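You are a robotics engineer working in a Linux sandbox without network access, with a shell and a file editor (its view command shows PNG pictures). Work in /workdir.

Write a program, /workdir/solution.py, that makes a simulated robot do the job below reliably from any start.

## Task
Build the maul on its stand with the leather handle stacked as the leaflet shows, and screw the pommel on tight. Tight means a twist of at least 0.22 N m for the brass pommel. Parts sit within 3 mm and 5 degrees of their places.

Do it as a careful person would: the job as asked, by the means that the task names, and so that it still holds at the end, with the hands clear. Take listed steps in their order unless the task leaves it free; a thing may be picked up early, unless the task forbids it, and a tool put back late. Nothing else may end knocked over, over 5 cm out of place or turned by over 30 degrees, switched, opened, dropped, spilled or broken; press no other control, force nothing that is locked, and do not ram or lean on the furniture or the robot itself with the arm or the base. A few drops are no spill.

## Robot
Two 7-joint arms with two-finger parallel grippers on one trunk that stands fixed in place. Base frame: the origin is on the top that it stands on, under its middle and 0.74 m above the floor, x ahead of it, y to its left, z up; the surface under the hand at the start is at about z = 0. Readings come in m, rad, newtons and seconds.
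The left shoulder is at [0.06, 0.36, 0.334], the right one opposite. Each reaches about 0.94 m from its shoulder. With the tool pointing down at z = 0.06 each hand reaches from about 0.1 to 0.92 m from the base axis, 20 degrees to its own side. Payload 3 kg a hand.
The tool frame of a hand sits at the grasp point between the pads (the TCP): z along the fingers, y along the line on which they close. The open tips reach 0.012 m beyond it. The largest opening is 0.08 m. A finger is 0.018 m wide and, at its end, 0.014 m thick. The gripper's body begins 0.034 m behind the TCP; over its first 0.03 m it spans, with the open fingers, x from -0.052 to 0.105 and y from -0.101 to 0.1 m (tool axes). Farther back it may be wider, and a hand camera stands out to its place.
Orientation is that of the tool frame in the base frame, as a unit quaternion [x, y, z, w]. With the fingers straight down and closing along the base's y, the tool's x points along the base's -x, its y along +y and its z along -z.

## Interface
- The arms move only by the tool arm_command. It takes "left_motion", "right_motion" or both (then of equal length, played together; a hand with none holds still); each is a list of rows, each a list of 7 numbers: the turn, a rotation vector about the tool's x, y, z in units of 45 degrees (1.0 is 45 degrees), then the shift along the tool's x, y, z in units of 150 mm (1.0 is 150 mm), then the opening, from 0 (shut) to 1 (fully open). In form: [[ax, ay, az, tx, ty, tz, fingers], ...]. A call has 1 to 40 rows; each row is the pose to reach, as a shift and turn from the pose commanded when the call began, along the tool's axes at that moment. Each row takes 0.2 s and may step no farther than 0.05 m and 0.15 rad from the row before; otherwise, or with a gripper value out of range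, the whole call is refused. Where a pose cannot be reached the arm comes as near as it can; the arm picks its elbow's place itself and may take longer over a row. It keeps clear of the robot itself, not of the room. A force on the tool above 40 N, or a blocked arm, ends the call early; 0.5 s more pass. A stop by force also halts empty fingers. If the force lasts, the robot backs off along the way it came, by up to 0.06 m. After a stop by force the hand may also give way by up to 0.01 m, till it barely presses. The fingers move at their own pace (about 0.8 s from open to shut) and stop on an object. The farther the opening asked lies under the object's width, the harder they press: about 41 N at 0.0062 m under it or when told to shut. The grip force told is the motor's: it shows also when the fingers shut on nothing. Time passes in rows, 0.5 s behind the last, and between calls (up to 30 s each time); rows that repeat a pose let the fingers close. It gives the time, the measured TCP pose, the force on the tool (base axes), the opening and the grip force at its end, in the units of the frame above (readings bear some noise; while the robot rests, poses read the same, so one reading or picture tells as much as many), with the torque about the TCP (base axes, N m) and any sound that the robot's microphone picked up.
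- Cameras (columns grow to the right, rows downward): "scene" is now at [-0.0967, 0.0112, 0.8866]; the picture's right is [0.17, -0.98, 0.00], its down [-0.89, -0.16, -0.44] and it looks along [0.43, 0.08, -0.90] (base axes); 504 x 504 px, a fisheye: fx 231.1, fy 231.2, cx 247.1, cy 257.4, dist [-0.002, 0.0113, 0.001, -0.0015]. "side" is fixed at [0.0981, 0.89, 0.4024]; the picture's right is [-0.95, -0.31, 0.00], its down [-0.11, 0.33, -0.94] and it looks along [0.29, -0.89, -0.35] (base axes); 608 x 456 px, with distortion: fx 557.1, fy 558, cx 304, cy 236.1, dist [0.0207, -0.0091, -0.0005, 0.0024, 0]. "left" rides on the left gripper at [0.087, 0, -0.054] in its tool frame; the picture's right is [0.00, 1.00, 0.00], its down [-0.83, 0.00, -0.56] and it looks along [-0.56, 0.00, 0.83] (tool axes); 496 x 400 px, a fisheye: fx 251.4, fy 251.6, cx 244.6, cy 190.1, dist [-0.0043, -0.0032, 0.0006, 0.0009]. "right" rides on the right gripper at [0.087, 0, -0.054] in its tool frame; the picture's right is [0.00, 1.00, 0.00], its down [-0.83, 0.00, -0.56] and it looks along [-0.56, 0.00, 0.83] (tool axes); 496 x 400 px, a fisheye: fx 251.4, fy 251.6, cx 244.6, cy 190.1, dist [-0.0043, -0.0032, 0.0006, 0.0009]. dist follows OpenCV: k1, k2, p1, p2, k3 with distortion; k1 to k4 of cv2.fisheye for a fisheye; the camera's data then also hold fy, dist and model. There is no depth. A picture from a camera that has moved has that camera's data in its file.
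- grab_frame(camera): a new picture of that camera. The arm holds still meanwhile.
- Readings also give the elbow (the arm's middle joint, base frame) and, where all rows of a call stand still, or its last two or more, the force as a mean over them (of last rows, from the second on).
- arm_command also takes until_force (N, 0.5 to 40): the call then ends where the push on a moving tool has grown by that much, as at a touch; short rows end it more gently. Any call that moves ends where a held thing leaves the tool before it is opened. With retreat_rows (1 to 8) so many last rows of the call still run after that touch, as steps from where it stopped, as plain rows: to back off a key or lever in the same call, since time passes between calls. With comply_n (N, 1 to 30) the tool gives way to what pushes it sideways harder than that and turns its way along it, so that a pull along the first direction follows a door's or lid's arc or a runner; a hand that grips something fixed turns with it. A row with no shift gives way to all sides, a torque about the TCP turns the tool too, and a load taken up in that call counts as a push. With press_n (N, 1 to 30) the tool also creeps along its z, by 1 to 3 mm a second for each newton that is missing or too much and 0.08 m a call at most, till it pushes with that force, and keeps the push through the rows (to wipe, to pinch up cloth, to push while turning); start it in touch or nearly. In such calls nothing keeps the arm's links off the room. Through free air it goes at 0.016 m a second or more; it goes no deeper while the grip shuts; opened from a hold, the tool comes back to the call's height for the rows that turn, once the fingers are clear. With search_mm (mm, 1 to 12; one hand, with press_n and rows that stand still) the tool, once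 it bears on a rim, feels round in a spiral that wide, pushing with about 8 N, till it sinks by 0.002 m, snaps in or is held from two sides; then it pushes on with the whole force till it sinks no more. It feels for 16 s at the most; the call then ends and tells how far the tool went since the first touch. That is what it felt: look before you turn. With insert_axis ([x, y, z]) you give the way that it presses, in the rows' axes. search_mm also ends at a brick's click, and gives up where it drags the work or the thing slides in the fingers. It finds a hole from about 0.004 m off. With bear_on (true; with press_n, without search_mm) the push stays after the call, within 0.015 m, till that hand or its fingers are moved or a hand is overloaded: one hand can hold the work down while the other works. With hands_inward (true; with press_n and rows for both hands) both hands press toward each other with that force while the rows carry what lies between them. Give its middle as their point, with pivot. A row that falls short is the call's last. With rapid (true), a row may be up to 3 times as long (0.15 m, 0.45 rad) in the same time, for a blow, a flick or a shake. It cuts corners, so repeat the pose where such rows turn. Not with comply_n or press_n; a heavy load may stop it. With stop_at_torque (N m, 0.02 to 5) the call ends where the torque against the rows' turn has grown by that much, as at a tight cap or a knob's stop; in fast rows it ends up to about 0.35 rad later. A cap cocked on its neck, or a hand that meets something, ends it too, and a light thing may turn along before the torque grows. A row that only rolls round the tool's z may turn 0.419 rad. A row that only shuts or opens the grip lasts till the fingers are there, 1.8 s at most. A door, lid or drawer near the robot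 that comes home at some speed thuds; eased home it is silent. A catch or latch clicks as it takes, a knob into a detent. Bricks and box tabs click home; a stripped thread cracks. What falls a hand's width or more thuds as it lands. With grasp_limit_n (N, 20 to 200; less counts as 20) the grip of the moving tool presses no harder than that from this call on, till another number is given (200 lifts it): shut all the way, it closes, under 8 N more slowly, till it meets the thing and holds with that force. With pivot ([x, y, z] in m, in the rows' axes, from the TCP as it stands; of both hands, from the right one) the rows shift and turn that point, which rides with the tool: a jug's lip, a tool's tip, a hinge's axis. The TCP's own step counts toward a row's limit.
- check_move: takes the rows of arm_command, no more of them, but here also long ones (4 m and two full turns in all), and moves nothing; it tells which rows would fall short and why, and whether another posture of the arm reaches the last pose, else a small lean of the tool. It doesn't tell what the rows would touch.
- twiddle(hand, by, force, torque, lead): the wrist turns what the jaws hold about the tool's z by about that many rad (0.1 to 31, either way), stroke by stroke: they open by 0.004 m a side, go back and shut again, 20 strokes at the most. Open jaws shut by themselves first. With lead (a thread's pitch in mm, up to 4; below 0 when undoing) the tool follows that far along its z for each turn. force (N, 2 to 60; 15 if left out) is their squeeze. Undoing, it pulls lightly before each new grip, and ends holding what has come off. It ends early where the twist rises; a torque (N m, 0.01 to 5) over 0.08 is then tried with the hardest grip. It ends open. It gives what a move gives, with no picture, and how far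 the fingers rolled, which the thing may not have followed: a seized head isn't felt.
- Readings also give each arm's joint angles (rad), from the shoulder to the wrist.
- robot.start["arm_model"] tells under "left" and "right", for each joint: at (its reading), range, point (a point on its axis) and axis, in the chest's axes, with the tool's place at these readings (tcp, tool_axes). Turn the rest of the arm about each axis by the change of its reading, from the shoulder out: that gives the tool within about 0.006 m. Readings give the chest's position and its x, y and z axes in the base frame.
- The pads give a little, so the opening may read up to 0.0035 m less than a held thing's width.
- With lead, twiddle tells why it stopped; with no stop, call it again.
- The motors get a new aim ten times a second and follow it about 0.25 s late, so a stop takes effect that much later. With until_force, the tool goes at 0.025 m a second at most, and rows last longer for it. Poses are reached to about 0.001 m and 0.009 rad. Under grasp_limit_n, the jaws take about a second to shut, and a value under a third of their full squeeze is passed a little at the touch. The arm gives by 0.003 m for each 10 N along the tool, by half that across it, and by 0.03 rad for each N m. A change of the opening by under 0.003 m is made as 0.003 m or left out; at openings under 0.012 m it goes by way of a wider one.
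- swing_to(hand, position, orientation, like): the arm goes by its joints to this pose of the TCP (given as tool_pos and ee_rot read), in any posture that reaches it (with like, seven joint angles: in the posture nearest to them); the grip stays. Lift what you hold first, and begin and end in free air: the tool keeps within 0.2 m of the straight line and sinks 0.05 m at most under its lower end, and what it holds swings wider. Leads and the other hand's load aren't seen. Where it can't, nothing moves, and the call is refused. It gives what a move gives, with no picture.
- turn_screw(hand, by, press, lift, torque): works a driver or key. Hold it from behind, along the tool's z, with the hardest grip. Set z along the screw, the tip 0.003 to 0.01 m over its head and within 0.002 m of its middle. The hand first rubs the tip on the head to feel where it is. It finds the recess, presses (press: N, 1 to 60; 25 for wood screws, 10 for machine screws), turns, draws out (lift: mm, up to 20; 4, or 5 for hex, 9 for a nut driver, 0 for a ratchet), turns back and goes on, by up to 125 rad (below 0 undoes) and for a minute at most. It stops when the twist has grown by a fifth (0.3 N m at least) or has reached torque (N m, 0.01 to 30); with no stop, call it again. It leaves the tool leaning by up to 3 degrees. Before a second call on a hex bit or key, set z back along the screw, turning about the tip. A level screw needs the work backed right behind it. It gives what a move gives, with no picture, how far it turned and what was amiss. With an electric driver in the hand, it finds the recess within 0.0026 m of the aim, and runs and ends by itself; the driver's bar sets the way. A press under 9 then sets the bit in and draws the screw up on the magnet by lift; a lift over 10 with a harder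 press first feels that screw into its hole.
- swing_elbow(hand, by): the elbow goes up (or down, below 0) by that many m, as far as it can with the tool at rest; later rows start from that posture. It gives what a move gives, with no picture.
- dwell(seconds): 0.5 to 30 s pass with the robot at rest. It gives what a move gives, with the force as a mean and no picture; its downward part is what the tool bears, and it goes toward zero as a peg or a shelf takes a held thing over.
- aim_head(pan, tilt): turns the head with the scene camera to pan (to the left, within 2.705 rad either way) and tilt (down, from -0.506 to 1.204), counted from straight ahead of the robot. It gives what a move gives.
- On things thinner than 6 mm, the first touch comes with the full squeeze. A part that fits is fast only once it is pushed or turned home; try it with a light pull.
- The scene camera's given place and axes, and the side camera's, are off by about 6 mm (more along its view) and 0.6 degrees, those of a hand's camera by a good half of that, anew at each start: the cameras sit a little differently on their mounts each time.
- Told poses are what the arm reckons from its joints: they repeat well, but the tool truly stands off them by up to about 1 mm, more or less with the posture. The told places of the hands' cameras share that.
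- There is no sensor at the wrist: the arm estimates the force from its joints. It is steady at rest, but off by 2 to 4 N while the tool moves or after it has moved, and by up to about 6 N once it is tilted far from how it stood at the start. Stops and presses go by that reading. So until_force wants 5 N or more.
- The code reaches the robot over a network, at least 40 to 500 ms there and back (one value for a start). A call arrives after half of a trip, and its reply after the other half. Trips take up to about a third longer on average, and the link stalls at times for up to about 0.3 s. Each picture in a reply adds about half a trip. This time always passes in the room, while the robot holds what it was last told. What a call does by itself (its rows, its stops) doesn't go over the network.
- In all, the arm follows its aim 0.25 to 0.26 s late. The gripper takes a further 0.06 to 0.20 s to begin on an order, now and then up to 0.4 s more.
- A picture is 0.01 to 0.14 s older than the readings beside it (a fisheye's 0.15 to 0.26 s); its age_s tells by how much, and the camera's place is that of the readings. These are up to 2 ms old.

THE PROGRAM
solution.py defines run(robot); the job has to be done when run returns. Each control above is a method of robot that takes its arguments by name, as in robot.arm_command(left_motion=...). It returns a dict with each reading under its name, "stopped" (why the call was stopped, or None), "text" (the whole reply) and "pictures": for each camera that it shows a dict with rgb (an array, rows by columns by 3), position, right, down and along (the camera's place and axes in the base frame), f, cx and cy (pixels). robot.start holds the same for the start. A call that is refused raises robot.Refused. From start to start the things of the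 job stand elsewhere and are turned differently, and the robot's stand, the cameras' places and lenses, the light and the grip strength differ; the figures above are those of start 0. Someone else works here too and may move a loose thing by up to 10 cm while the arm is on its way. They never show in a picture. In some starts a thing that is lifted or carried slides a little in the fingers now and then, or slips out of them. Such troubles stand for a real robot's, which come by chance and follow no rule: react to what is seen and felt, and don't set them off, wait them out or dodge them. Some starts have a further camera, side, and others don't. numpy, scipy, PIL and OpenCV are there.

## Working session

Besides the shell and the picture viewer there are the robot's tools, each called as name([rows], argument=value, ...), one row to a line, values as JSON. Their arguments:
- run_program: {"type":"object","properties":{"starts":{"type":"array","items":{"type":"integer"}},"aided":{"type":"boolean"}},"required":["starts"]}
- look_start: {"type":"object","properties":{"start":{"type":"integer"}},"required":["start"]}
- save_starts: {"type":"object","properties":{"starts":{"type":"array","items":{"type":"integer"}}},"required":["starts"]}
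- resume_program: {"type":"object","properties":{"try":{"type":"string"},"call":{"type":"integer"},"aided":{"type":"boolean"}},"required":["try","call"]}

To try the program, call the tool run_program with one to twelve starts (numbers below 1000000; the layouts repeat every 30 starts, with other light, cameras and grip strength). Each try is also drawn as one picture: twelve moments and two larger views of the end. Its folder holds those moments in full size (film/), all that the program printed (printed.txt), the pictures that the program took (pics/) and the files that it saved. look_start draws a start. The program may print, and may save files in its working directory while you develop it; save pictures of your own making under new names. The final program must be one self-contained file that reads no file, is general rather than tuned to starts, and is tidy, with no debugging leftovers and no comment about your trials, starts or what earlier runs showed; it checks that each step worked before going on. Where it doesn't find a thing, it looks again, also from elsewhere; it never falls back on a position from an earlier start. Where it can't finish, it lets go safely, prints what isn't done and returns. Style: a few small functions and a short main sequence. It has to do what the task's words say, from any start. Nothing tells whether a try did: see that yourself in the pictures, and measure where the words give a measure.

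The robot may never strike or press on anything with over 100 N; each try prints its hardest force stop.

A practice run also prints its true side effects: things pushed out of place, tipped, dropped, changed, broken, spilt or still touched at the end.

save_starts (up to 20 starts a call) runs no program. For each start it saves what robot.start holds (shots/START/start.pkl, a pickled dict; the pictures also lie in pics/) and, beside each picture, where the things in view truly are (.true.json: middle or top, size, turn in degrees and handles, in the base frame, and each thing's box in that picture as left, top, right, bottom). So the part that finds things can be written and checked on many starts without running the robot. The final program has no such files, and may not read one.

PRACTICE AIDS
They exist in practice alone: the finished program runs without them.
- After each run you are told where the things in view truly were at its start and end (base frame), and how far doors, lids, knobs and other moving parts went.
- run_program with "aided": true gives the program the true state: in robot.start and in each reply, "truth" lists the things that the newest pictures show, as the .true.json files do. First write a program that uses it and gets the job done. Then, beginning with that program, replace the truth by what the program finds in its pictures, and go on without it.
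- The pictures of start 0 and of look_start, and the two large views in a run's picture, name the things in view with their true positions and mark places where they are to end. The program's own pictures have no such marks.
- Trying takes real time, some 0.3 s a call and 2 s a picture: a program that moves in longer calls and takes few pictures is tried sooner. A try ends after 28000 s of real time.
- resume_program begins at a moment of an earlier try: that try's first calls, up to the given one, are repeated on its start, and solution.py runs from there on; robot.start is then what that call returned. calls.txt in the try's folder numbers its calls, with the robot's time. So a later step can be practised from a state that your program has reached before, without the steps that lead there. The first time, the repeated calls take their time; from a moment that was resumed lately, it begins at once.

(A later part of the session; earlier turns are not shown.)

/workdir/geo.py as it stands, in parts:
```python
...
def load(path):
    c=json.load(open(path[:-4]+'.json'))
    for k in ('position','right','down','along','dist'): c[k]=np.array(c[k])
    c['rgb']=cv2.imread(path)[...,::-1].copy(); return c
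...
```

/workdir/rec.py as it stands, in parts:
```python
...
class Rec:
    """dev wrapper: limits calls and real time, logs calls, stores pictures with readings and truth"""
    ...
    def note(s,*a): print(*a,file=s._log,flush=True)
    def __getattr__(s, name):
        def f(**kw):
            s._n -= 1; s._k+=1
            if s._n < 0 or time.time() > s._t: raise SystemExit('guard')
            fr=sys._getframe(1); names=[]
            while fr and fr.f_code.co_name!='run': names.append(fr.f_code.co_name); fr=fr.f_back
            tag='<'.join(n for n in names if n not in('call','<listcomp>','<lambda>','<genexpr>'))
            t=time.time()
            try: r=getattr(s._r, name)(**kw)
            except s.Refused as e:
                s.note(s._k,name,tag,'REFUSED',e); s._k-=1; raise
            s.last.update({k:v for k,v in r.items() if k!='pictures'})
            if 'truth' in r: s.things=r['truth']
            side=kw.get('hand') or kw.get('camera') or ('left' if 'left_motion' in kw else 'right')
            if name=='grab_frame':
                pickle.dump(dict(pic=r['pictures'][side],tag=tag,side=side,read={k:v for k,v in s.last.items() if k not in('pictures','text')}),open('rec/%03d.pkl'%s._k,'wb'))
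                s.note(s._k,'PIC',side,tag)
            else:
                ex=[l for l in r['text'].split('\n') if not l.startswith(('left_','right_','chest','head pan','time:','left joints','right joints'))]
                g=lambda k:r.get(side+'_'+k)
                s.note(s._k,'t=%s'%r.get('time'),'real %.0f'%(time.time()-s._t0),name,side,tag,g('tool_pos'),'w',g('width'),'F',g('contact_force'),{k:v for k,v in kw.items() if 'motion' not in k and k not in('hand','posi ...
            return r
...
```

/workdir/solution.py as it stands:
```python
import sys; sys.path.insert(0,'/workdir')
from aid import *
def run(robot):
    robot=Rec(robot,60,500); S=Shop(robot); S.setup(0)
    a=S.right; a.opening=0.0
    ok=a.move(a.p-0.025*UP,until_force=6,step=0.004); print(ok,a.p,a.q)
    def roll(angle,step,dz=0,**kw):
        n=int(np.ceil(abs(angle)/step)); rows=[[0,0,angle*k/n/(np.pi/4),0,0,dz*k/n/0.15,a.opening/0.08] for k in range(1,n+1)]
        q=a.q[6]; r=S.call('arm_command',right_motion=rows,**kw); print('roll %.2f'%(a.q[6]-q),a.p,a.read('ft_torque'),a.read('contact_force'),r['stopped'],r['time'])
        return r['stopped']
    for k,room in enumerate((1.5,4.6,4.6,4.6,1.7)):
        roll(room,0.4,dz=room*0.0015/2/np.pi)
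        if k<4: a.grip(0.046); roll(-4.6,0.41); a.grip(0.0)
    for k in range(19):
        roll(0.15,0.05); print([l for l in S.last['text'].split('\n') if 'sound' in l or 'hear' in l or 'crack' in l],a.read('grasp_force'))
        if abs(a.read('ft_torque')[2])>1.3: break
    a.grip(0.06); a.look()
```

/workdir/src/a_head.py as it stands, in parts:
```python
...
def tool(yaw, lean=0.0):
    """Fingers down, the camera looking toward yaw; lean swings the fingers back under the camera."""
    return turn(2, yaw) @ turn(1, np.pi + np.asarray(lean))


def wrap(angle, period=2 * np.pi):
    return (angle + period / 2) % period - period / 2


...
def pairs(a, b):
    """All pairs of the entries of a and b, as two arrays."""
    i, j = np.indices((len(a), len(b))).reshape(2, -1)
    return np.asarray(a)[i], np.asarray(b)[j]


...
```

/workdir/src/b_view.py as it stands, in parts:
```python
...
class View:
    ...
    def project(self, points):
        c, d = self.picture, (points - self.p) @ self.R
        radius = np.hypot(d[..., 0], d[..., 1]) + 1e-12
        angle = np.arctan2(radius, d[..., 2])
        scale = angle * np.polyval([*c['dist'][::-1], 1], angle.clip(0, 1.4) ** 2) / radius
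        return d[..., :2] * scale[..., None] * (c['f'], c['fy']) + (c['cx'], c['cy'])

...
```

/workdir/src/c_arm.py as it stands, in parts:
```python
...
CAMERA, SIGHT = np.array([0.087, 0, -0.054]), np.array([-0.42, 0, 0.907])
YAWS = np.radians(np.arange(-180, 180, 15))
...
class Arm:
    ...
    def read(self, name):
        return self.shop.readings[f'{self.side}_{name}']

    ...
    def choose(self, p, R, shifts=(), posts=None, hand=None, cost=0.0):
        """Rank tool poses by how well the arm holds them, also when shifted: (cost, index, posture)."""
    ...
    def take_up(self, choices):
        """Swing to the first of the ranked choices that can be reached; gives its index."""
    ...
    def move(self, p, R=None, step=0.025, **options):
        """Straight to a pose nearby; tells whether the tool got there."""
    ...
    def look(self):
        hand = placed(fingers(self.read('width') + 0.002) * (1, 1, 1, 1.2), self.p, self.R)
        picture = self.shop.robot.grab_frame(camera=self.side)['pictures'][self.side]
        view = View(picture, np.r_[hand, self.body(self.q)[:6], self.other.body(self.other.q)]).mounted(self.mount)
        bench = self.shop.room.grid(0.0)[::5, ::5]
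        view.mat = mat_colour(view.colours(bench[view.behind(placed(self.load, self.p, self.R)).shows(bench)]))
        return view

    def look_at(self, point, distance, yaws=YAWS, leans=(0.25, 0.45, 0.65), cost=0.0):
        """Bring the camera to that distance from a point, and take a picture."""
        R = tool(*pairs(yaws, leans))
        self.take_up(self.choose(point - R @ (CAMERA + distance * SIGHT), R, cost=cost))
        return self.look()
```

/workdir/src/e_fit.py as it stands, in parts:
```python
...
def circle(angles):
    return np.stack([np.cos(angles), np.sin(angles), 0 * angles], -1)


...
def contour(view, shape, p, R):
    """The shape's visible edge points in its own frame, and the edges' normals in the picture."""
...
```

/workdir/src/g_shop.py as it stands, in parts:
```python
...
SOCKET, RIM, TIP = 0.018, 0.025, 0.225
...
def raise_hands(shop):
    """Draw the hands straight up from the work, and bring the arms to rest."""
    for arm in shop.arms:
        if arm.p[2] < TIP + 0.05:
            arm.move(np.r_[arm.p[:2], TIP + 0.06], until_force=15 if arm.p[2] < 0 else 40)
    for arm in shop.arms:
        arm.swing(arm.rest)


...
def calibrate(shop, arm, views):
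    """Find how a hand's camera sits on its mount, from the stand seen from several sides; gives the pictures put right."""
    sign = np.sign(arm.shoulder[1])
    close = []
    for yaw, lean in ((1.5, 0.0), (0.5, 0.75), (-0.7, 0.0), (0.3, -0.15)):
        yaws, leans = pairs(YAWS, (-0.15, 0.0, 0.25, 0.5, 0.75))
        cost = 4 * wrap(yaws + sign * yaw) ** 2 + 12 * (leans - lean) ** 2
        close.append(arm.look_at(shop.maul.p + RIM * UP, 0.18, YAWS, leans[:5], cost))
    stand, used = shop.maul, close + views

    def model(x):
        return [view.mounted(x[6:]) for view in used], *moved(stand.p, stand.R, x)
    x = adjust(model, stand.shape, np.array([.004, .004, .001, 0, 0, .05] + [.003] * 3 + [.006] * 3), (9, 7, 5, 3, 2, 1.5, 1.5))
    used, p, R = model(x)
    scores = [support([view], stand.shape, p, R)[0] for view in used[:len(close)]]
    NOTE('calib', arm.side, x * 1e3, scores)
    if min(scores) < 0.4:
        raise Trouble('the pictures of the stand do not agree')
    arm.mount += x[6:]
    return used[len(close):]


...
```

View /workdir/start0/pics/000_scene.png

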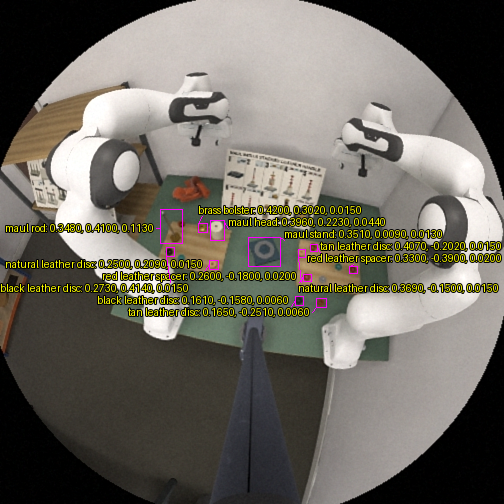

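```bash
cd /workdir; cat > build.py <<'EOF'
import glob,sys,re
src=''.join(open(f).read() for f in sorted(glob.glob('/workdir/src/[a-z]_*.py')))
mode=sys.argv[1] if len(sys.argv)>1 else 'dev'
if mode=='final':
    src=''.join(l for l in src.splitlines(True) if not l.strip().startswith('NOTE('))
else:
    src+=open('/workdir/devtail.py').read()
    if len(sys.argv)>2: src+=open(sys.argv[2]).read()
open('/workdir/solution.py','w').write(src)
compile(src,'solution.py','exec'); print(mode,len(src.splitlines()),'lines')
EOF
cat > devtail.py <<'EOF'


# ======== dev only
import sys, os, pickle, time, traceback
sys.path.insert(0, '/workdir')
from rec import Rec
np.set_printoptions(precision=4, suppress=True, linewidth=200)
REC, SHOP = None, None
_print = print


def print(*a):
    REC.note('PRINT', *a)
    _print(REC._k, *a)


def _truth(thing):
    word = {'rod': 'rod', 'head': 'head', 'stand': 'stand', 'bolster': 'bolster', 'washer': 'washer', 'pommel': 'pommel'}.get(thing.kind, thing.kind.split()[0])
    mid = thing.p + thing.axis * (thing.height / 2 if thing.kind != 'stand' else 0.0125)
    c = [np.array(t.get('middle', t.get('top'))) - mid for t in REC.things if word in t['name']]
    return min(c, key=norm) * 1e3 if c else None


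def _crop(v, th, label):
    pts, n = contour(v, th.shape, th.p, th.R); uv = v.project(th.p + pts @ th.R.T)
    if len(uv): c = (uv.min(0) + uv.max(0)) / 2; size = max(np.ptp(uv, axis=0).max() * 0.7, 20)
    else: c = v.project(th.p); size = 40
    k = 150 / size; M = np.array([[-k, 0, 150 + k * c[0]], [0, -k, 150 + k * c[1]]])
    im = cv2.warpAffine(v.picture['rgb'], M, (300, 300), flags=cv2.INTER_CUBIC)
    for u in uv: cv2.circle(im, tuple(((M @ [*u, 1]) * 16).astype(int).tolist()), 14, (255, 0, 255), -1, cv2.LINE_AA, 4)
    for i, l in enumerate(label.split('\n')): cv2.putText(im, l, (3, 13 + 14 * i), 0, 0.42, (255, 255, 0), 1)
    return im


def NOTE(tag, *a):
    try:
        views = [v for x in a for v in (x if isinstance(x, list) else [x]) if isinstance(v, View)]
        things = [x for x in a if isinstance(x, Thing)]
        txt = []
        for x in a:
            if isinstance(x, Thing):
                e = _truth(x)
                txt.append('[%s p%s tilt%.1f sc%.2f%s]' % (x.kind, x.p, np.degrees(x.tilt), x.score, '' if e is None else ' err%s' % e.round(1)))
            elif isinstance(x, Arm): txt.append(x.side)
            elif isinstance(x, View) or isinstance(x, list) and x and isinstance(x[0], View): pass
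            else: txt.append(str(np.round(x, 3) if isinstance(x, (np.ndarray, float, list)) else x))
        REC.note('   NOTE', REC._k, tag, *txt)
        os.makedirs('crops', exist_ok=True)
        for i, th in enumerate(things[:1] if tag == 'seen' else things):
            for j, v in enumerate(views):
                e = _truth(th)
                lab = '%d %s %s\nsc%.2f tilt%.0f\n%s' % (REC._k, tag, th.kind, th.score, np.degrees(th.tilt), '' if e is None else e.round(1))
                cv2.imwrite('crops/%03d_%s_%d%d.png' % (REC._k, tag, i, j), _crop(v, th, lab)[..., ::-1])
    except Exception:
        REC.note('NOTE failed', traceback.format_exc())


def _snapshot(shop):
    os.makedirs('state', exist_ok=True)
    d = lambda t: None if t is None else dict(t.__dict__)
    pickle.dump(dict(room=shop.room.__dict__, maul=d(shop.maul), level=shop.level, built=shop.built, loose=[d(t) for t in shop.loose], surveyed=shop.surveyed,
                     heights=shop.heights, spots=shop.spots, arms=[(a.opening, d(a.held), a.mount) for a in shop.arms]), open('state/%03d.pkl' % REC._k, 'wb'))


_persist = persist


def persist(shop, step, *arguments):
    REC.note('STEP', REC._k, step.__name__, *arguments)
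    _snapshot(shop)
    return _persist(shop, step, *arguments)


_run = run


def run(robot):
    global REC
    REC = Rec(robot, 1300, 3000)
    try:
        _run(REC)
    except Exception:
        print(traceback.format_exc())
    _print('calls', REC._k, 'real %.0f' % (time.time() - REC._t0), 'cpu %.0f' % time.process_time())
EOF
python - <<'EOF'
import json,glob
print(json.load(open(sorted(glob.glob('/workdir/shots/0/pics/*scene*.true.json'))[0]))['things'][:3])
EOF
python - <<'EOF'
import re
s=open('/workdir/src/g_shop.py').read()
s=s.replace("arm.move(np.r_[arm.p[:2], TIP + 0.06], until_force=15 if arm.p[2] < 0 else 40)","arm.move(np.r_[arm.p[:2], TIP + 0.06])")
s=s.replace("""    close = []
    for yaw, lean in ((1.5, 0.0), (0.5, 0.75), (-0.7, 0.0), (0.3, -0.15)):
        yaws, leans = pairs(YAWS, (-0.15, 0.0, 0.25, 0.5, 0.75))
        cost = 4 * wrap(yaws + sign * yaw) ** 2 + 12 * (leans - lean) ** 2
        close.append(arm.look_at(shop.maul.p + RIM * UP, 0.18, YAWS, leans[:5], cost))
""","""    close = [arm.look_at(shop.maul.p + RIM * UP, 0.18, (-sign * yaw, lean)) for yaw, lean in ((1.5, 0.0), (0.5, 0.75), (-0.7, 0.0), (0.3, -0.15))]
""")
open('/workdir/src/g_shop.py','w').write(s)
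s=open('/workdir/src/c_arm.py').read()
s=s[:s.index("    def look_at(")]+'''    def look_at(self, point, distance, wish=None):
        """Bring the camera to that distance from a point, near a wished yaw and lean, and take a picture."""
        yaws, leans = pairs(YAWS, (-0.15, 0.0, 0.25, 0.5, 0.75) if wish else (0.25, 0.45, 0.65))
        cost = 4 * wrap(yaws - wish[0]) ** 2 + 12 * (leans - wish[1]) ** 2 if wish else 0.0
        R = tool(yaws, leans)
        self.take_up(self.choose(point - R @ (CAMERA + distance * SIGHT), R, cost=cost))
        return self.look()
'''
open('/workdir/src/c_arm.py','w').write(s)
EOF
python build.py dev
```

```text
[{'name': 'maul stand', 'centre': [0.351, 0.009, 0.013], 'size': [0.11, 0.11, 0.025], 'yaw': -153.0, 'tilt': 0, 'foot_top_z': [0.0, 0.025], 'box': [248, 237, 280, 266]}, {'name': 'maul rod', 'centre': [0.348, 0.41, 0.113], 'size': [0.044, 0.051, 0.207], 'yaw': 13.0, 'tilt': 0, 'foot_top_z': [0.009, 0.216], 'box': [160, 209, 182, 243]}, {'name': 'maul head', 'centre': [0.396, 0.223, 0.044], 'size': [0.055, 0.055, 0.07], 'yaw': 44.0, 'tilt': 0, 'foot_top_z': [0.009, 0.079], 'box': [210, 220, 224, 240]}]
dev 1233 lines
```

```bash
cd /workdir; sed -i "s/np.array(t.get('middle', t.get('top')))/np.array(t['centre'])/" devtail.py; python build.py dev
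```

```text
dev 1233 lines
```

run_program(starts=[0,1,2,3,4,5,16,21], aided=true)

```text
start 0: the program ran to its end; ended at 589 s after 344 calls; force stops 0; side effects: none; picture: runs/019_start0/film.png
truly, at the start (base frame, m): maul stand middle [0.351, 0.009, 0.013], turned -153.0 degrees; maul rod middle [0.348, 0.41, 0.113], turned 13.0 degrees; maul head middle [0.396, 0.223, 0.044], turned 44.0 degrees; brass bolster middle [0.42, 0.302, 0.015], turned -80.0 degrees; black leather disc middle [0.161, -0.158, 0.006], turned 16.0 degrees; turquoise leather spacer middle [0.251, 0.349, 0.02], turned -91.0 degrees; tan leather disc middle [0.407, -0.202, 0.015], turned -15.0 degrees; natural leather disc middle [0.25, 0.209, 0.015], turned -91.0 degrees; red leather spacer middle [0.26, -0.18, 0.02], turned -90.0 degrees; tan leather disc middle [0.421, 0.403, 0.015], turned 78.0 degrees; red leather spacer middle [0.33, -0.39, 0.02], turned -90.0 degrees; natural leather disc middle [0.369, -0.15, 0.015], turned 174.0 degrees; tan leather disc middle [0.165, -0.251, 0.006], turned 180.0 degrees; turquoise leather spacer middle [0.33, -0.32, 0.02], turned -90.0 degrees; black leather disc middle [0.273, 0.414, 0.015], turned -57.0 degrees; steel washer middle [0.26, -0.25, 0.019], turned -90.0 degrees
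truly, at the end (base frame, m): maul stand middle [0.351, 0.009, 0.013], turned -153.0 degrees; maul rod middle [0.351, 0.009, 0.122], turned -33.0 degrees; maul head middle [0.35, 0.009, 0.062], turned 13.0 degrees; brass bolster middle [0.35, 0.008, 0.103], turned -7.0 degrees; black leather disc middle [0.351, 0.008, 0.114], turned -19.0 degrees; turquoise leather spacer middle [0.351, 0.008, 0.122], turned -101.0 degrees; tan leather disc middle [0.35, 0.009, 0.16], turned -80.0 degrees; natural leather disc middle [0.35, 0.009, 0.177], turned -81.0 degrees; red leather spacer middle [0.35, 0.009, 0.151], turned -138.0 degrees; tan leather disc middle [0.35, 0.009, 0.131], turned -55.0 degrees; red leather spacer middle [0.35, 0.009, 0.168], turned -65.0 degrees; natural leather disc middle [0.35, 0.009, 0.143], turned -138.0 degrees; tan leather disc middle [0.165, -0.251, 0.006], turned 180.0 degrees; turquoise leather spacer middle [0.33, -0.32, 0.02], turned -90.0 degrees; black leather disc middle [0.311, 0.378, 0.015], turned -56.0 degrees; steel washer middle [0.26, -0.25, 0.019], turned -90.0 degrees
151 the right arm stopped on its way
185 the left hand fell short; trying again
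207 the left hand fell short; trying again
279 the left hand fell short; trying again
299 the left hand fell short; trying again
321 the left hand fell short; trying again
342 the left hand fell short
342 Not done: tan disc, turquoise spacer, black disc, washer, pommel, tightening the pommel
calls 344 real 555 cpu 74

start 1: the program crashed; ended at 1593 s after 510 calls; force stops 0; side effects: none; picture: runs/019_start1/film.png
truly, at the start (base frame, m): maul stand middle [0.33, 0.07, 0.013], turned 62.0 degrees; maul rod middle [0.416, 0.5, 0.113], turned -25.0 degrees; maul head middle [0.365, 0.345, 0.044], turned -90.0 degrees; brass bolster middle [0.442, 0.316, 0.014], turned -94.0 degrees; black leather disc middle [0.214, -0.241, 0.013], turned -90.0 degrees; turquoise leather spacer middle [0.26, 0.41, 0.02], turned -90.0 degrees; tan leather disc middle [0.354, -0.222, 0.015], turned 1.0 degrees; natural leather disc middle [0.3, 0.466, 0.015], turned 47.0 degrees; red leather spacer middle [0.26, -0.13, 0.02], turned -90.0 degrees; tan leather disc middle [0.29, 0.527, 0.012], turned -76.0 degrees; red leather spacer middle [0.33, -0.34, 0.02], turned -90.0 degrees; natural leather disc middle [0.398, -0.129, 0.015], turned 100.0 degrees; tan leather disc middle [0.144, -0.192, 0.006], turned 83.0 degrees; turquoise leather spacer middle [0.33, -0.27, 0.02], turned -90.0 degrees; black leather disc middle [0.435, 0.426, 0.015], turned 124.0 degrees; steel washer middle [0.26, -0.2, 0.019], turned -90.0 degrees
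truly, at the end (base frame, m): maul stand middle [0.33, 0.07, 0.013], turned 60.0 degrees; maul rod middle [0.33, 0.07, 0.122], turned -124.0 degrees; maul head middle [0.329, 0.071, 0.062], turned -79.0 degrees; brass bolster middle [0.33, 0.071, 0.102], turned -146.0 degrees; black leather disc middle [0.329, 0.07, 0.114], turned -96.0 degrees; turquoise leather spacer middle [0.329, 0.07, 0.197], turned -128.0 degrees; tan leather disc middle [0.33, 0.07, 0.131], turned -6.0 degrees; natural leather disc middle [0.33, 0.07, 0.143], turned 54.0 degrees; red leather spacer middle [0.329, 0.07, 0.151], turned -156.0 degrees; tan leather disc middle [0.33, 0.071, 0.189], turned -36.0 degrees; red leather spacer middle [0.329, 0.07, 0.168], turned -110.0 degrees; natural leather disc middle [0.329, 0.07, 0.177], turned 93.0 degrees; tan leather disc middle [0.329, 0.07, 0.16], turned 23.0 degrees; turquoise leather spacer middle [0.33, 0.07, 0.122], turned -107.0 degrees; black leather disc middle [0.329, 0.07, 0.206], turned 146.0 degrees; steel washer middle [0.329, 0.07, 0.213], turned -144.0 degrees
44 the left hand fell short; trying again
264 it found no way there; nothing moved
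389 the pommel does not get tight; trying again
429 the pommel does not get tight; trying again
485 the pommel does not get tight; trying again
guard

start 2: the program ran to its end; ended at 556 s after 346 calls; force stops 0; side effects: none; picture: runs/019_start2/film.png
truly, at the start (base frame, m): maul stand middle [0.322, 0.042, 0.013], turned -176.0 degrees; maul rod middle [0.331, 0.44, 0.113], turned 57.0 degrees; maul head middle [0.359, 0.353, 0.044], turned -90.0 degrees; brass bolster middle [0.392, 0.282, 0.015], turned -42.0 degrees; black leather disc middle [0.161, -0.138, 0.006], turned 103.0 degrees; turquoise leather spacer middle [0.255, 0.419, 0.02], turned -90.0 degrees; tan leather disc middle [0.416, -0.375, 0.015], turned 165.0 degrees; natural leather disc middle [0.254, 0.279, 0.015], turned -90.0 degrees; red leather spacer middle [0.26, -0.13, 0.02], turned -90.0 degrees; tan leather disc middle [0.422, 0.45, 0.015], turned 30.0 degrees; red leather spacer middle [0.33, -0.34, 0.02], turned -90.0 degrees; natural leather disc middle [0.365, -0.139, 0.015], turned 150.0 degrees; tan leather disc middle [0.171, -0.21, 0.006], turned -81.0 degrees; turquoise leather spacer middle [0.33, -0.27, 0.02], turned -90.0 degrees; black leather disc middle [0.22, 0.495, 0.015], turned -16.0 degrees; steel washer middle [0.26, -0.2, 0.019], turned -90.0 degrees
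truly, at the end (base frame, m): maul stand middle [0.322, 0.042, 0.013], turned -176.0 degrees; maul rod middle [0.321, 0.041, 0.122], turned 4.0 degrees; maul head middle [0.322, 0.041, 0.062], turned 139.0 degrees; brass bolster middle [0.321, 0.041, 0.103], turned -23.0 degrees; black leather disc middle [0.321, 0.041, 0.114], turned 86.0 degrees; turquoise leather spacer middle [0.321, 0.041, 0.197], turned -131.0 degrees; tan leather disc middle [0.321, 0.041, 0.131], turned -169.0 degrees; natural leather disc middle [0.321, 0.041, 0.176], turned -101.0 degrees; red leather spacer middle [0.321, 0.041, 0.168], turned -101.0 degrees; tan leather disc middle [0.321, 0.041, 0.188], turned -26.0 degrees; red leather spacer middle [0.321, 0.041, 0.151], turned -72.0 degrees; natural leather disc middle [0.321, 0.041, 0.143], turned -176.0 degrees; tan leather disc middle [0.321, 0.041, 0.159], turned -107.0 degrees; turquoise leather spacer middle [0.321, 0.041, 0.122], turned -97.0 degrees; black leather disc middle [0.321, 0.041, 0.205], turned -85.0 degrees; steel washer middle [0.26, -0.2, 0.019], turned -90.0 degrees
287 the washer is not where it was; trying again
306 the washer is not where it was; trying again
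325 the washer is not where it was; trying again
344 the washer is not where it was
344 Not done: washer, pommel, tightening the pommel
calls 346 real 590 cpu 56

start 3: the program ran to its end; ended at 831 s after 391 calls; force stops 0; side effects: none; picture: runs/019_start3/film.png
truly, at the start (base frame, m): maul stand middle [0.297, -0.068, 0.013], turned 85.0 degrees; maul rod middle [0.581, 0.258, 0.014], turned 177.0 degrees; maul head middle [0.373, 0.165, 0.044], turned -2.0 degrees; brass bolster middle [0.353, 0.414, 0.015], turned 64.0 degrees; black leather disc middle [0.149, -0.199, 0.006], turned -14.0 degrees; turquoise leather spacer middle [0.26, 0.31, 0.02], turned -90.0 degrees; tan leather disc middle [0.439, -0.328, 0.015], turned -175.0 degrees; natural leather disc middle [0.254, 0.414, 0.015], turned -7.0 degrees; red leather spacer middle [0.26, -0.23, 0.02], turned -90.0 degrees; tan leather disc middle [0.439, 0.327, 0.015], turned -69.0 degrees; red leather spacer middle [0.33, -0.44, 0.02], turned -90.0 degrees; natural leather disc middle [0.412, -0.251, 0.015], turned -141.0 degrees; tan leather disc middle [0.235, -0.37, 0.015], turned -61.0 degrees; turquoise leather spacer middle [0.33, -0.37, 0.02], turned -90.0 degrees; black leather disc middle [0.279, 0.359, 0.015], turned 3.0 degrees; steel washer middle [0.26, -0.3, 0.019], turned -90.0 degrees
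truly, at the end (base frame, m): maul stand middle [0.297, -0.068, 0.013], turned 85.0 degrees; maul rod middle [0.297, -0.068, 0.122], turned 21.0 degrees; maul head middle [0.297, -0.068, 0.062], turned 4.0 degrees; brass bolster middle [0.297, -0.068, 0.102], turned 68.0 degrees; black leather disc middle [0.297, -0.069, 0.206], turned -73.0 degrees; turquoise leather spacer middle [0.297, -0.068, 0.197], turned -84.0 degrees; tan leather disc middle [0.296, -0.068, 0.131], turned -125.0 degrees; natural leather disc middle [0.297, -0.068, 0.143], turned 14.0 degrees; red leather spacer middle [0.297, -0.068, 0.151], turned -69.0 degrees; tan leather disc middle [0.297, -0.068, 0.189], turned -124.0 degrees; red leather spacer middle [0.297, -0.068, 0.168], turned -122.0 degrees; natural leather disc middle [0.297, -0.068, 0.177], turned -75.0 degrees; tan leather disc middle [0.297, -0.068, 0.16], turned -21.0 degrees; turquoise leather spacer middle [0.297, -0.068, 0.122], turned -131.0 degrees; black leather disc middle [0.297, -0.068, 0.114], turned -7.0 degrees; steel washer middle [0.297, -0.068, 0.213], turned -43.0 degrees
103 the left hand fell short; trying again
227 the right arm stopped on its way
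301 the left hand fell short; trying again
356 the right arm stopped on its way
390 The maul is built and its pommel is tight.
calls 391 real 928 cpu 64

start 4: the program ran to its end; ended at 736 s after 366 calls; force stops 0; side effects: none; picture: runs/019_start4/film.png
truly, at the start (base frame, m): maul stand middle [0.33, 0.012, 0.013], turned 1.0 degrees; maul rod middle [0.353, 0.368, 0.113], turned 98.0 degrees; maul head middle [0.395, 0.516, 0.044], turned -171.0 degrees; brass bolster middle [0.376, 0.253, 0.015], turned 26.0 degrees; black leather disc middle [0.16, -0.119, 0.006], turned -51.0 degrees; turquoise leather spacer middle [0.256, 0.419, 0.02], turned -89.0 degrees; tan leather disc middle [0.344, -0.133, 0.015], turned 30.0 degrees; natural leather disc middle [0.44, 0.436, 0.014], turned -74.0 degrees; red leather spacer middle [0.259, -0.138, 0.02], turned -90.0 degrees; tan leather disc middle [0.262, 0.51, 0.015], turned -116.0 degrees; red leather spacer middle [0.329, -0.348, 0.02], turned -90.0 degrees; natural leather disc middle [0.407, -0.133, 0.015], turned 109.0 degrees; tan leather disc middle [0.207, -0.24, 0.011], turned -3.0 degrees; turquoise leather spacer middle [0.329, -0.278, 0.02], turned -90.0 degrees; black leather disc middle [0.257, 0.349, 0.015], turned -89.0 degrees; steel washer middle [0.259, -0.208, 0.019], turned -90.0 degrees
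truly, at the end (base frame, m): maul stand middle [0.33, 0.012, 0.013], turned 1.0 degrees; maul rod middle [0.33, 0.012, 0.122], turned 58.0 degrees; maul head middle [0.33, 0.012, 0.062], turned -144.0 degrees; brass bolster middle [0.329, 0.012, 0.102], turned 61.0 degrees; black leather disc middle [0.33, 0.013, 0.206], turned -75.0 degrees; turquoise leather spacer middle [0.33, 0.013, 0.122], turned -117.0 degrees; tan leather disc middle [0.33, 0.013, 0.189], turned 52.0 degrees; natural leather disc middle [0.33, 0.012, 0.177], turned -129.0 degrees; red leather spacer middle [0.33, 0.012, 0.168], turned -83.0 degrees; tan leather disc middle [0.33, 0.013, 0.131], turned -170.0 degrees; red leather spacer middle [0.33, 0.012, 0.151], turned -54.0 degrees; natural leather disc middle [0.33, 0.012, 0.143], turned 24.0 degrees; tan leather disc middle [0.33, 0.012, 0.16], turned -37.0 degrees; turquoise leather spacer middle [0.33, 0.012, 0.197], turned -68.0 degrees; black leather disc middle [0.33, 0.013, 0.114], turned -103.0 degrees; steel washer middle [0.33, 0.013, 0.213], turned -99.0 degrees
73 the fingers did not get the bolster; trying again
365 The maul is built and its pommel is tight.
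calls 366 real 939 cpu 56

start 5: the program ran to its end; ended at 532 s after 312 calls; force stops 0; side effects: none; picture: runs/019_start5/film.png
truly, at the start (base frame, m): maul stand middle [0.354, 0.065, 0.013], turned 130.0 degrees; maul rod middle [0.332, 0.473, 0.113], turned 145.0 degrees; maul head middle [0.458, 0.416, 0.041], turned -52.0 degrees; brass bolster middle [0.364, 0.232, 0.014], turned -141.0 degrees; black leather disc middle [0.156, -0.122, 0.006], turned -71.0 degrees; turquoise leather spacer middle [0.26, 0.415, 0.02], turned -90.0 degrees; tan leather disc middle [0.407, -0.224, 0.015], turned -58.0 degrees; natural leather disc middle [0.377, 0.365, 0.015], turned -101.0 degrees; red leather spacer middle [0.26, -0.13, 0.02], turned -90.0 degrees; tan leather disc middle [0.214, 0.524, 0.012], turned -100.0 degrees; red leather spacer middle [0.33, -0.34, 0.02], turned -90.0 degrees; natural leather disc middle [0.4, -0.147, 0.015], turned 47.0 degrees; tan leather disc middle [0.26, -0.285, 0.015], turned 170.0 degrees; turquoise leather spacer middle [0.33, -0.27, 0.02], turned -90.0 degrees; black leather disc middle [0.216, 0.47, 0.013], turned -164.0 degrees; steel washer middle [0.26, -0.2, 0.019], turned -90.0 degrees
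truly, at the end (base frame, m): maul stand middle [0.354, 0.065, 0.013], turned 130.0 degrees; maul rod middle [0.353, 0.065, 0.122], turned -50.0 degrees; maul head middle [0.353, 0.065, 0.062], turned -57.0 degrees; brass bolster middle [0.353, 0.065, 0.103], turned -82.0 degrees; black leather disc middle [0.353, 0.065, 0.114], turned -108.0 degrees; turquoise leather spacer middle [0.353, 0.065, 0.123], turned -126.0 degrees; tan leather disc middle [0.407, -0.224, 0.015], turned -58.0 degrees; natural leather disc middle [0.377, 0.365, 0.015], turned -101.0 degrees; red leather spacer middle [0.26, -0.13, 0.02], turned -90.0 degrees; tan leather disc middle [0.214, 0.524, 0.012], turned -100.0 degrees; red leather spacer middle [0.33, -0.34, 0.02], turned -90.0 degrees; natural leather disc middle [0.4, -0.147, 0.015], turned 47.0 degrees; tan leather disc middle [0.261, -0.338, 0.015], turned 173.0 degrees; turquoise leather spacer middle [0.33, -0.27, 0.02], turned -90.0 degrees; black leather disc middle [0.216, 0.47, 0.013], turned -164.0 degrees; steel washer middle [0.26, -0.2, 0.019], turned -90.0 degrees
78 the rod does not go on; trying again
145 the rod does not go on; trying again
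263 the left arm cannot get there; trying again
264 no free way for the left arm; trying again
286 the left hand fell short; trying again
309 the left hand fell short
309 Not done: tan disc, natural disc, red spacer, tan disc, red spacer, natural disc, tan disc, turquoise spacer, black disc, washer, pommel, tightening the pommel
calls 312 real 505 cpu 92

start 16: the program ran to its end; ended at 639 s after 404 calls; force stops 0; side effects: none; picture: runs/019_start16/film.png
truly, at the start (base frame, m): maul stand middle [0.341, 0.091, 0.013], turned -82.0 degrees; maul rod middle [0.325, 0.711, -0.015], turned 163.0 degrees; maul head middle [0.407, 0.359, 0.044], turned 73.0 degrees; brass bolster middle [0.399, 0.504, 0.015], turned -85.0 degrees; black leather disc middle [0.091, -0.139, 0.006], turned -20.0 degrees; turquoise leather spacer middle [0.258, 0.421, 0.02], turned -90.0 degrees; tan leather disc middle [0.401, -0.162, 0.015], turned 21.0 degrees; natural leather disc middle [0.41, 0.282, 0.015], turned 147.0 degrees; red leather spacer middle [0.26, -0.13, 0.02], turned -90.0 degrees; tan leather disc middle [0.206, 0.497, 0.011], turned -76.0 degrees; red leather spacer middle [0.33, -0.34, 0.02], turned -90.0 degrees; natural leather disc middle [0.301, -0.388, 0.012], turned 101.0 degrees; tan leather disc middle [0.117, -0.222, 0.006], turned 30.0 degrees; turquoise leather spacer middle [0.33, -0.27, 0.02], turned -90.0 degrees; black leather disc middle [0.258, 0.351, 0.015], turned -90.0 degrees; steel washer middle [0.26, -0.2, 0.019], turned -90.0 degrees
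truly, at the end (base frame, m): maul stand middle [0.341, 0.091, 0.013], turned -82.0 degrees; maul rod middle [0.34, 0.091, 0.122], turned -23.0 degrees; maul head middle [0.34, 0.092, 0.062], turned 52.0 degrees; brass bolster middle [0.34, 0.091, 0.103], turned -122.0 degrees; black leather disc middle [0.091, -0.139, 0.006], turned -20.0 degrees; turquoise leather spacer middle [0.34, 0.091, 0.122], turned -114.0 degrees; tan leather disc middle [0.341, 0.091, 0.16], turned 99.0 degrees; natural leather disc middle [0.34, 0.091, 0.143], turned 141.0 degrees; red leather spacer middle [0.34, 0.091, 0.151], turned -126.0 degrees; tan leather disc middle [0.34, 0.091, 0.131], turned -112.0 degrees; red leather spacer middle [0.341, 0.091, 0.168], turned -116.0 degrees; natural leather disc middle [0.34, 0.091, 0.177], turned 17.0 degrees; tan leather disc middle [0.117, -0.222, 0.006], turned 30.0 degrees; turquoise leather spacer middle [0.33, -0.27, 0.02], turned -90.0 degrees; black leather disc middle [0.34, 0.091, 0.114], turned -82.0 degrees; steel washer middle [0.26, -0.2, 0.019], turned -90.0 degrees
30 the left arm stopped on its way
222 the left hand fell short; trying again
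290 the fingers did not get the natural disc; trying again
329 the left hand fell short; trying again
349 the left hand fell short; trying again
373 the left hand fell short; trying again
400 the left hand fell short
400 Not done: tan disc, turquoise spacer, black disc, washer, pommel, tightening the pommel
calls 404 real 613 cpu 79

start 21: the program crashed; ended at 1607 s after 437 calls; force stops 0; side effects: none; picture: runs/019_start21/film.png
truly, at the start (base frame, m): maul stand middle [0.346, 0.037, 0.013], turned -143.0 degrees; maul rod middle [0.419, 0.48, 0.113], turned 55.0 degrees; maul head middle [0.353, 0.351, 0.044], turned -94.0 degrees; brass bolster middle [0.375, 0.273, 0.015], turned -50.0 degrees; black leather disc middle [0.211, -0.344, 0.012], turned 164.0 degrees; turquoise leather spacer middle [0.253, 0.423, 0.02], turned -94.0 degrees; tan leather disc middle [0.392, -0.392, 0.011], turned 53.0 degrees; natural leather disc middle [0.208, 0.5, 0.011], turned -174.0 degrees; red leather spacer middle [0.26, -0.13, 0.02], turned -90.0 degrees; tan leather disc middle [0.337, 0.472, 0.015], turned 58.0 degrees; red leather spacer middle [0.33, -0.34, 0.02], turned -90.0 degrees; natural leather disc middle [0.411, -0.105, 0.015], turned 25.0 degrees; tan leather disc middle [0.127, -0.116, 0.006], turned 93.0 degrees; turquoise leather spacer middle [0.33, -0.27, 0.02], turned -90.0 degrees; black leather disc middle [0.248, 0.353, 0.015], turned -94.0 degrees; steel washer middle [0.26, -0.2, 0.019], turned -90.0 degrees
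truly, at the end (base frame, m): maul stand middle [0.345, 0.037, 0.013], turned -146.0 degrees; maul rod middle [0.345, 0.037, 0.122], turned 31.0 degrees; maul head middle [0.345, 0.036, 0.062], turned -141.0 degrees; brass bolster middle [0.345, 0.036, 0.102], turned -141.0 degrees; black leather disc middle [0.346, 0.037, 0.205], turned 133.0 degrees; turquoise leather spacer middle [0.345, 0.036, 0.122], turned -128.0 degrees; tan leather disc middle [0.346, 0.037, 0.189], turned 7.0 degrees; natural leather disc middle [0.345, 0.037, 0.177], turned 138.0 degrees; red leather spacer middle [0.345, 0.037, 0.151], turned -143.0 degrees; tan leather disc middle [0.345, 0.037, 0.131], turned -3.0 degrees; red leather spacer middle [0.345, 0.037, 0.168], turned -88.0 degrees; natural leather disc middle [0.345, 0.037, 0.143], turned -35.0 degrees; tan leather disc middle [0.345, 0.037, 0.16], turned 44.0 degrees; turquoise leather spacer middle [0.345, 0.037, 0.197], turned -92.0 degrees; black leather disc middle [0.345, 0.037, 0.114], turned -128.0 degrees; steel washer middle [0.345, 0.037, 0.213], turned -109.0 degrees
77 the left arm stopped on its way
316 the right arm stopped on its way
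357 the pommel does not get tight; trying again
385 the pommel does not get tight; trying again
413 the pommel does not get tight; trying again
guard
```

```bash
cd /workdir; cat > ctx.sh <<'EOF'
#!/bin/bash
# ctx.sh run pattern before after
for f in runs/$1*/log.txt; do echo "== $f"; grep -B${3:-3} -A${4:-0} "$2" $f | cut -c1-${5:-330}; done
EOF
chmod +x ctx.sh; ./ctx.sh 019 "PRINT.*fell short" 1 0 420
```

```text
== runs/019_start0/log.txt
185 t=325.0 real 353 arm_command left move<reach<approach<pick<fetch<build_on<persist<persist [0.184, -0.2364, 0.0743] w 0.0729 F [-0.6, -1.2, 1.4]  left hand out of reach, approached as far as the arm can: row 3 (row 3: the arm would meet the other arm; short by 0.02 m and 0.0 rad)
PRINT the left hand fell short; trying again
--
207 t=360.5 real 384 arm_command left move<reach<approach<pick<fetch<build_on<persist<persist [0.1851, -0.2341, 0.074] w 0.0729 F [2.5, 0.4, 1.3]  left hand out of reach, approached as far as the arm can: row 3 (row 3: the arm would meet the other arm; short by 0.021 m and 0.0 rad)
PRINT the left hand fell short; trying again
--
279 t=479.2 real 479 arm_command left move<reach<approach<pick<fetch<build_on<persist<persist [0.1852, -0.2349, 0.0743] w 0.0729 F [0.4, -0.8, 0.3]  left hand out of reach, approached as far as the arm can: row 3 (row 3: the arm would meet the other arm; short by 0.021 m and 0.0 rad)
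PRINT the left hand fell short; trying again
--
299 t=511.9 real 502 arm_command left move<reach<approach<pick<fetch<build_on<persist<persist [0.1844, -0.2363, 0.0741] w 0.0729 F [-0.2, 0.0, 0.4]  left hand out of reach, approached as far as the arm can: row 3 (row 3: the arm would meet the other arm; short by 0.02 m and 0.0 rad)
PRINT the left hand fell short; trying again
--
321 t=547.2 real 528 arm_command left move<reach<pick<fetch<build_on<persist<persist [0.1818, -0.2552, 0.0453] w 0.047 F [-1.0, -1.4, 1.6] {'until_force': 8} left hand out of reach, approached as far as the arm can: row 1 (row 1: the arm would meet the robot's body; short by 0.005 m and 0.0 rad)
PRINT the left hand fell short; trying again
--
342 t=584.4 real 553 arm_command left move<reach<approach<pick<fetch<build_on<persist<persist [0.1832, -0.2343, 0.073] w 0.0729 F [-1.3, -1.4, 1.8]  left hand out of reach, approached as far as the arm can: row 3 (row 3: the arm would meet the robot's body; short by 0.018 m and 0.0 rad) | stops so far: 1
PRINT the left hand fell short
== runs/019_start1/log.txt
44 t=89.8 real 157 arm_command left move<reach<put_on<build_on<persist<persist [0.3227, 0.0732, 0.2136] w 0.0097 F [0.3, 0.1, 3.8]  
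PRINT the left hand fell short; trying again
== runs/019_start16/log.txt
222 t=363.9 real 390 arm_command left move<reach<approach<pick<fetch<build_on<persist<persist [0.1317, -0.2137, 0.0687] w 0.0732 F [0.5, 0.5, 3.0]  left hand out of reach, approached as far as the arm can: row 3 (row 3: the arm would meet the robot's body; short by 0.009 m and 0.0 rad)
PRINT the left hand fell short; trying again
--
329 t=527.1 real 535 arm_command left move<reach<approach<pick<fetch<build_on<persist<persist [0.1312, -0.2149, 0.0681] w 0.0735 F [-0.2, 1.3, 1.8]  left hand out of reach, approached as far as the arm can: row 3 (row 3: the arm would meet the robot's body; short by 0.008 m and 0.0 rad)
PRINT the left hand fell short; trying again
--
349 t=556.8 real 560 arm_command left move<reach<approach<pick<fetch<build_on<persist<persist [0.1329, -0.2166, 0.0671] w 0.0735 F [1.5, -1.0, 2.9]  left hand out of reach, approached as far as the arm can: row 3 (row 3: the arm would meet the robot's body; short by 0.007 m and 0.0 rad)
PRINT the left hand fell short; trying again
--
373 t=592.3 real 584 arm_command left move<reach<pick<fetch<build_on<persist<persist [0.1256, -0.2089, 0.0438] w 0.0474 F [-2.2, -0.4, 2.0] {'until_force': 8} left hand out of reach, approached as far as the arm can: row 1 (row 1: the arm would meet the robot's body; short by 0.004 m and 0.0 rad)
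PRINT the left hand fell short; trying again
--
400 t=631.1 real 609 arm_command left move<reach<pick<fetch<build_on<persist<persist [0.1232, -0.2212, 0.0251] w 0.0474 F [0.3, -2.2, 1.8] {'until_force': 8} left hand out of reach, approached as far as the arm can: row 6 (row 6: the arm would meet the robot's body; short by 0.005 m and 0.0 rad)
PRINT the left hand fell short
== runs/019_start2/log.txt
== runs/019_start21/log.txt
== runs/019_start3/log.txt
103 t=216.3 real 243 arm_command left move<reach<approach<pick<fetch<build_on<persist<persist [0.1659, -0.1932, 0.0711] w 0.0733 F [1.8, -1.9, 2.0]  left hand out of reach, approached as far as the arm can: row 3 (row 3: the arm would meet the robot's body; short by 0.013 m and 0.0 rad)
PRINT the left hand fell short; trying again
--
301 t=572.1 real 552 arm_command left move<reach<approach<pick<fetch<build_on<persist<persist [0.1654, -0.1936, 0.0711] w 0.073 F [0.3, -0.2, -0.8]  left hand out of reach, approached as far as the arm can: row 3 (row 3: the arm would meet the robot's body; short by 0.013 m and 0.0 rad)
PRINT the left hand fell short; trying again
== runs/019_start4/log.txt
== runs/019_start5/log.txt
286 t=488.1 real 477 arm_command left move<reach<pick<fetch<build_on<persist<persist [0.2628, -0.2846, 0.0318] w 0.0472 F [1.4, 0.2, -1.4] {'until_force': 8} stopped in row 6 (left hand): the force on the tool changed by as much as was asked; the commanded pose now lies on the row's line, as far along as the tool got
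PRINT the left hand fell short; trying again
--
309 t=526.9 real 503 arm_command left move<reach<pick<fetch<build_on<persist<persist [0.2605, -0.3395, 0.0602] w 0.0472 F [0.2, 0.3, -0.7]  left hand out of reach, approached as far as the arm can: row 3 (row 3: the arm would meet the robot's body; short by 0.007 m and 0.087 rad)
PRINT the left hand fell short
```

```bash
cd /workdir; ./ctx.sh 019 "PRINT.*stopped on its way" 2 1 420; ./ctx.sh 019 "NOTE.*twi" 0 0 420
```

```text
== runs/019_start0/log.txt
150 t=267.8 real 297 swing_to left swing<take_up<present<put_on<build_on<persist<persist [0.4304, 0.3244, 0.424] w 0.0529 F [-0.2, -0.2, -1.1]  
151 t=269.7 real 299 swing_to right swing<take_up<present<put_on<build_on<persist<persist [0.4496, -0.1162, 0.2284] w 0.0318 F [-0.9, -0.6, -1.0]  
PRINT the right arm stopped on its way
152 t=272.4 real 301 swing_to right swing<take_up<present<put_on<build_on<persist<persist [0.3841, 0.039, 0.2557] w 0.0318 F [-1.3, -1.1, -0.8]  
== runs/019_start1/log.txt
== runs/019_start16/log.txt
29 PIC left look<look_at<calibrate<prepare<persist<persist
30 t=50.1 real 84 swing_to left swing<take_up<look_at<calibrate<prepare<persist<persist [0.3498, 0.0857, 0.1338] w 0.0801 F [-1.1, 0.0, 1.8]  
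PRINT the left arm stopped on its way
31 t=51.3 real 85 swing_to left swing<take_up<look_at<calibrate<prepare<persist<persist [0.35, 0.0885, 0.134] w 0.0801 F [0.3, -1.0, 1.9]  
== runs/019_start2/log.txt
== runs/019_start21/log.txt
76 t=136.8 real 195 arm_command left move<lift_out<pick<fetch<build_on<persist<persist [0.3813, 0.2701, 0.1138] w 0.0413 F [-0.9, -0.2, 0.0]  
77 t=139.3 real 197 swing_to left swing<take_up<present<put_on<build_on<persist<persist [0.3932, 0.0299, 0.2555] w 0.0413 F [-0.8, 1.1, -1.4]  
PRINT the left arm stopped on its way
78 t=140.9 real 198 swing_to left swing<take_up<present<put_on<build_on<persist<persist [0.3792, -0.0238, 0.3211] w 0.0413 F [-1.1, -0.7, -2.3]  
--
315 t=484.9 real 553 arm_command right move<lift_out<pick<fetch<build_on<persist<persist [0.3469, -0.1328, 0.1137] w 0.0359 F [-1.8, -1.7, -2.6]  
316 t=486.5 real 555 swing_to right swing<take_up<present<put_on<build_on<persist<persist [0.4315, -0.0921, 0.223] w 0.0359 F [-1.7, -1.5, -1.3]  
PRINT the right arm stopped on its way
317 t=488.2 real 556 swing_to right swing<take_up<present<put_on<build_on<persist<persist [0.4359, -0.0209, 0.2723] w 0.0359 F [-1.4, -1.4, -1.8]  
== runs/019_start3/log.txt
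STEP 226 build_on red spacer
227 t=443.1 real 454 swing_to right swing<take_up<approach<pick<fetch<build_on<persist<persist [0.418, -0.2628, 0.2084] w 0.0528 F [-1.4, 2.1, -1.4]  
PRINT the right arm stopped on its way
228 t=444.9 real 455 swing_to right swing<take_up<approach<pick<fetch<build_on<persist<persist [0.3898, -0.3891, 0.0995] w 0.0528 F [1.0, 1.0, -0.5]  
--
STEP 355 build_on pommel
356 t=666.0 real 628 swing_to right swing<take_up<approach<pick<fetch<build_on<persist<persist [0.4493, -0.1861, 0.2293] w 0.0532 F [0.7, 2.9, -2.2]  
PRINT the right arm stopped on its way
357 t=667.8 real 629 swing_to right swing<take_up<approach<pick<fetch<build_on<persist<persist [0.4267, -0.392, 0.0992] w 0.0532 F [0.3, 2.5, -3.0]  
== runs/019_start4/log.txt
== runs/019_start5/log.txt
== runs/019_start0/log.txt
== runs/019_start1/log.txt
   NOTE 361 twiddle the twist at the wrist rose to the torque asked for [0.33  0.07  0.232]
--
   NOTE 367 twist 0.09 [0.36 0.25 0.29 0.3 ]
--
   NOTE 368 twiddle the twist at the wrist rose to the torque asked for [0.33  0.071 0.231]
--
   NOTE 374 twist 0.07 [0.28 0.18 0.14 0.13]
--
   NOTE 375 twiddle None [0.33  0.071 0.231]
--
   NOTE 376 twiddle the twist at the wrist rose to the torque asked for [0.33  0.07  0.231]
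--
   NOTE 382 twist 0.0 [0.2  0.14 0.1  0.1 ]
--
   NOTE 383 twiddle the twist at the wrist rose to the torque asked for [0.33  0.07  0.231]
--
   NOTE 389 twist 0.09 [0.32 0.27 0.22 0.22]
--
   NOTE 413 twiddle the twist at the wrist rose to the torque asked for [0.329 0.071 0.23 ]
--
   NOTE 419 twist 0.01 [0.2  0.19 0.11 0.09]
--
   NOTE 420 twiddle None [0.328 0.07  0.231]
--
   NOTE 421 twiddle None [0.33  0.071 0.231]
--
   NOTE 422 twiddle None [0.329 0.07  0.231]
--
   NOTE 423 twiddle the twist at the wrist rose to the torque asked for [0.33  0.07  0.231]
--
   NOTE 429 twist 0.03 [0.29 0.2  0.11 0.09]
--
   NOTE 457 twiddle the twist at the wrist rose to the torque asked for [0.33 0.07 0.23]
--
   NOTE 463 twist -0.12 [0.14 0.19 0.15 0.11]
--
   NOTE 464 twiddle None [0.329 0.07  0.229]
--
   NOTE 465 twiddle the twist at the wrist rose to the torque asked for [0.33  0.071 0.228]
--
   NOTE 471 twist -0.14 [-0.02 -0.04 -0.04  0.15]
--
   NOTE 472 twiddle the twist at the wrist rose to the torque asked for [0.331 0.071 0.228]
--
   NOTE 478 twist 0.14 [0.28 0.4  0.24 0.12]
--
   NOTE 479 twiddle the twist at the wrist rose to the torque asked for [0.332 0.072 0.228]
--
   NOTE 485 twist -0.03 [0.08 0.3  0.22 0.25]
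--
   NOTE 509 twiddle None [0.33  0.07  0.231]
== runs/019_start16/log.txt
== runs/019_start2/log.txt
== runs/019_start21/log.txt
   NOTE 335 twiddle None [0.347 0.036 0.23 ]
--
   NOTE 336 twiddle the twist at the wrist rose to the torque asked for [0.348 0.037 0.23 ]
--
   NOTE 342 twist -0.15 [0.08 0.06 0.   0.05]
--
   NOTE 343 twiddle None [0.348 0.037 0.229]
--
   NOTE 344 twiddle the twist at the wrist rose to the torque asked for [0.346 0.037 0.228]
--
   NOTE 350 twist -0.22 [ 0.01  0.12 -0.01 -0.04]
--
   NOTE 351 twiddle the twist at the wrist rose to the torque asked for [0.346 0.036 0.228]
--
   NOTE 357 twist -0.12 [ 0.05 -0.09 -0.04 -0.14]
--
   NOTE 381 twiddle None [0.347 0.036 0.231]
--
   NOTE 382 twiddle None [0.346 0.037 0.231]
--
   NOTE 383 twiddle None [0.344 0.038 0.231]
--
   NOTE 384 twiddle None [0.345 0.037 0.232]
--
   NOTE 385 twiddle None [0.345 0.037 0.232]
--
   NOTE 409 twiddle None [0.346 0.037 0.231]
--
   NOTE 410 twiddle None [0.346 0.037 0.231]
--
   NOTE 411 twiddle None [0.346 0.037 0.231]
--
   NOTE 412 twiddle None [0.346 0.037 0.231]
--
   NOTE 413 twiddle None [0.346 0.036 0.231]
--
   NOTE 437 twiddle None [0.345 0.036 0.232]
== runs/019_start3/log.txt
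   NOTE 382 twiddle None [ 0.296 -0.068  0.23 ]
--
   NOTE 383 twiddle the twist at the wrist rose to the torque asked for [ 0.298 -0.068  0.229]
--
   NOTE 389 twist 0.19 [0.7  0.55 0.51 0.46]
== runs/019_start4/log.txt
   NOTE 350 twiddle None [0.33  0.012 0.229]
--
   NOTE 351 twiddle the twist at the wrist rose to the torque asked for [0.33  0.012 0.227]
--
   NOTE 357 twist 0.16 [0.43 0.29 0.26 0.26]
--
   NOTE 358 twiddle the twist at the wrist rose to the torque asked for [0.33  0.012 0.226]
--
   NOTE 364 twist 0.09 [0.21 0.41 0.27 0.28]
== runs/019_start5/log.txt
```

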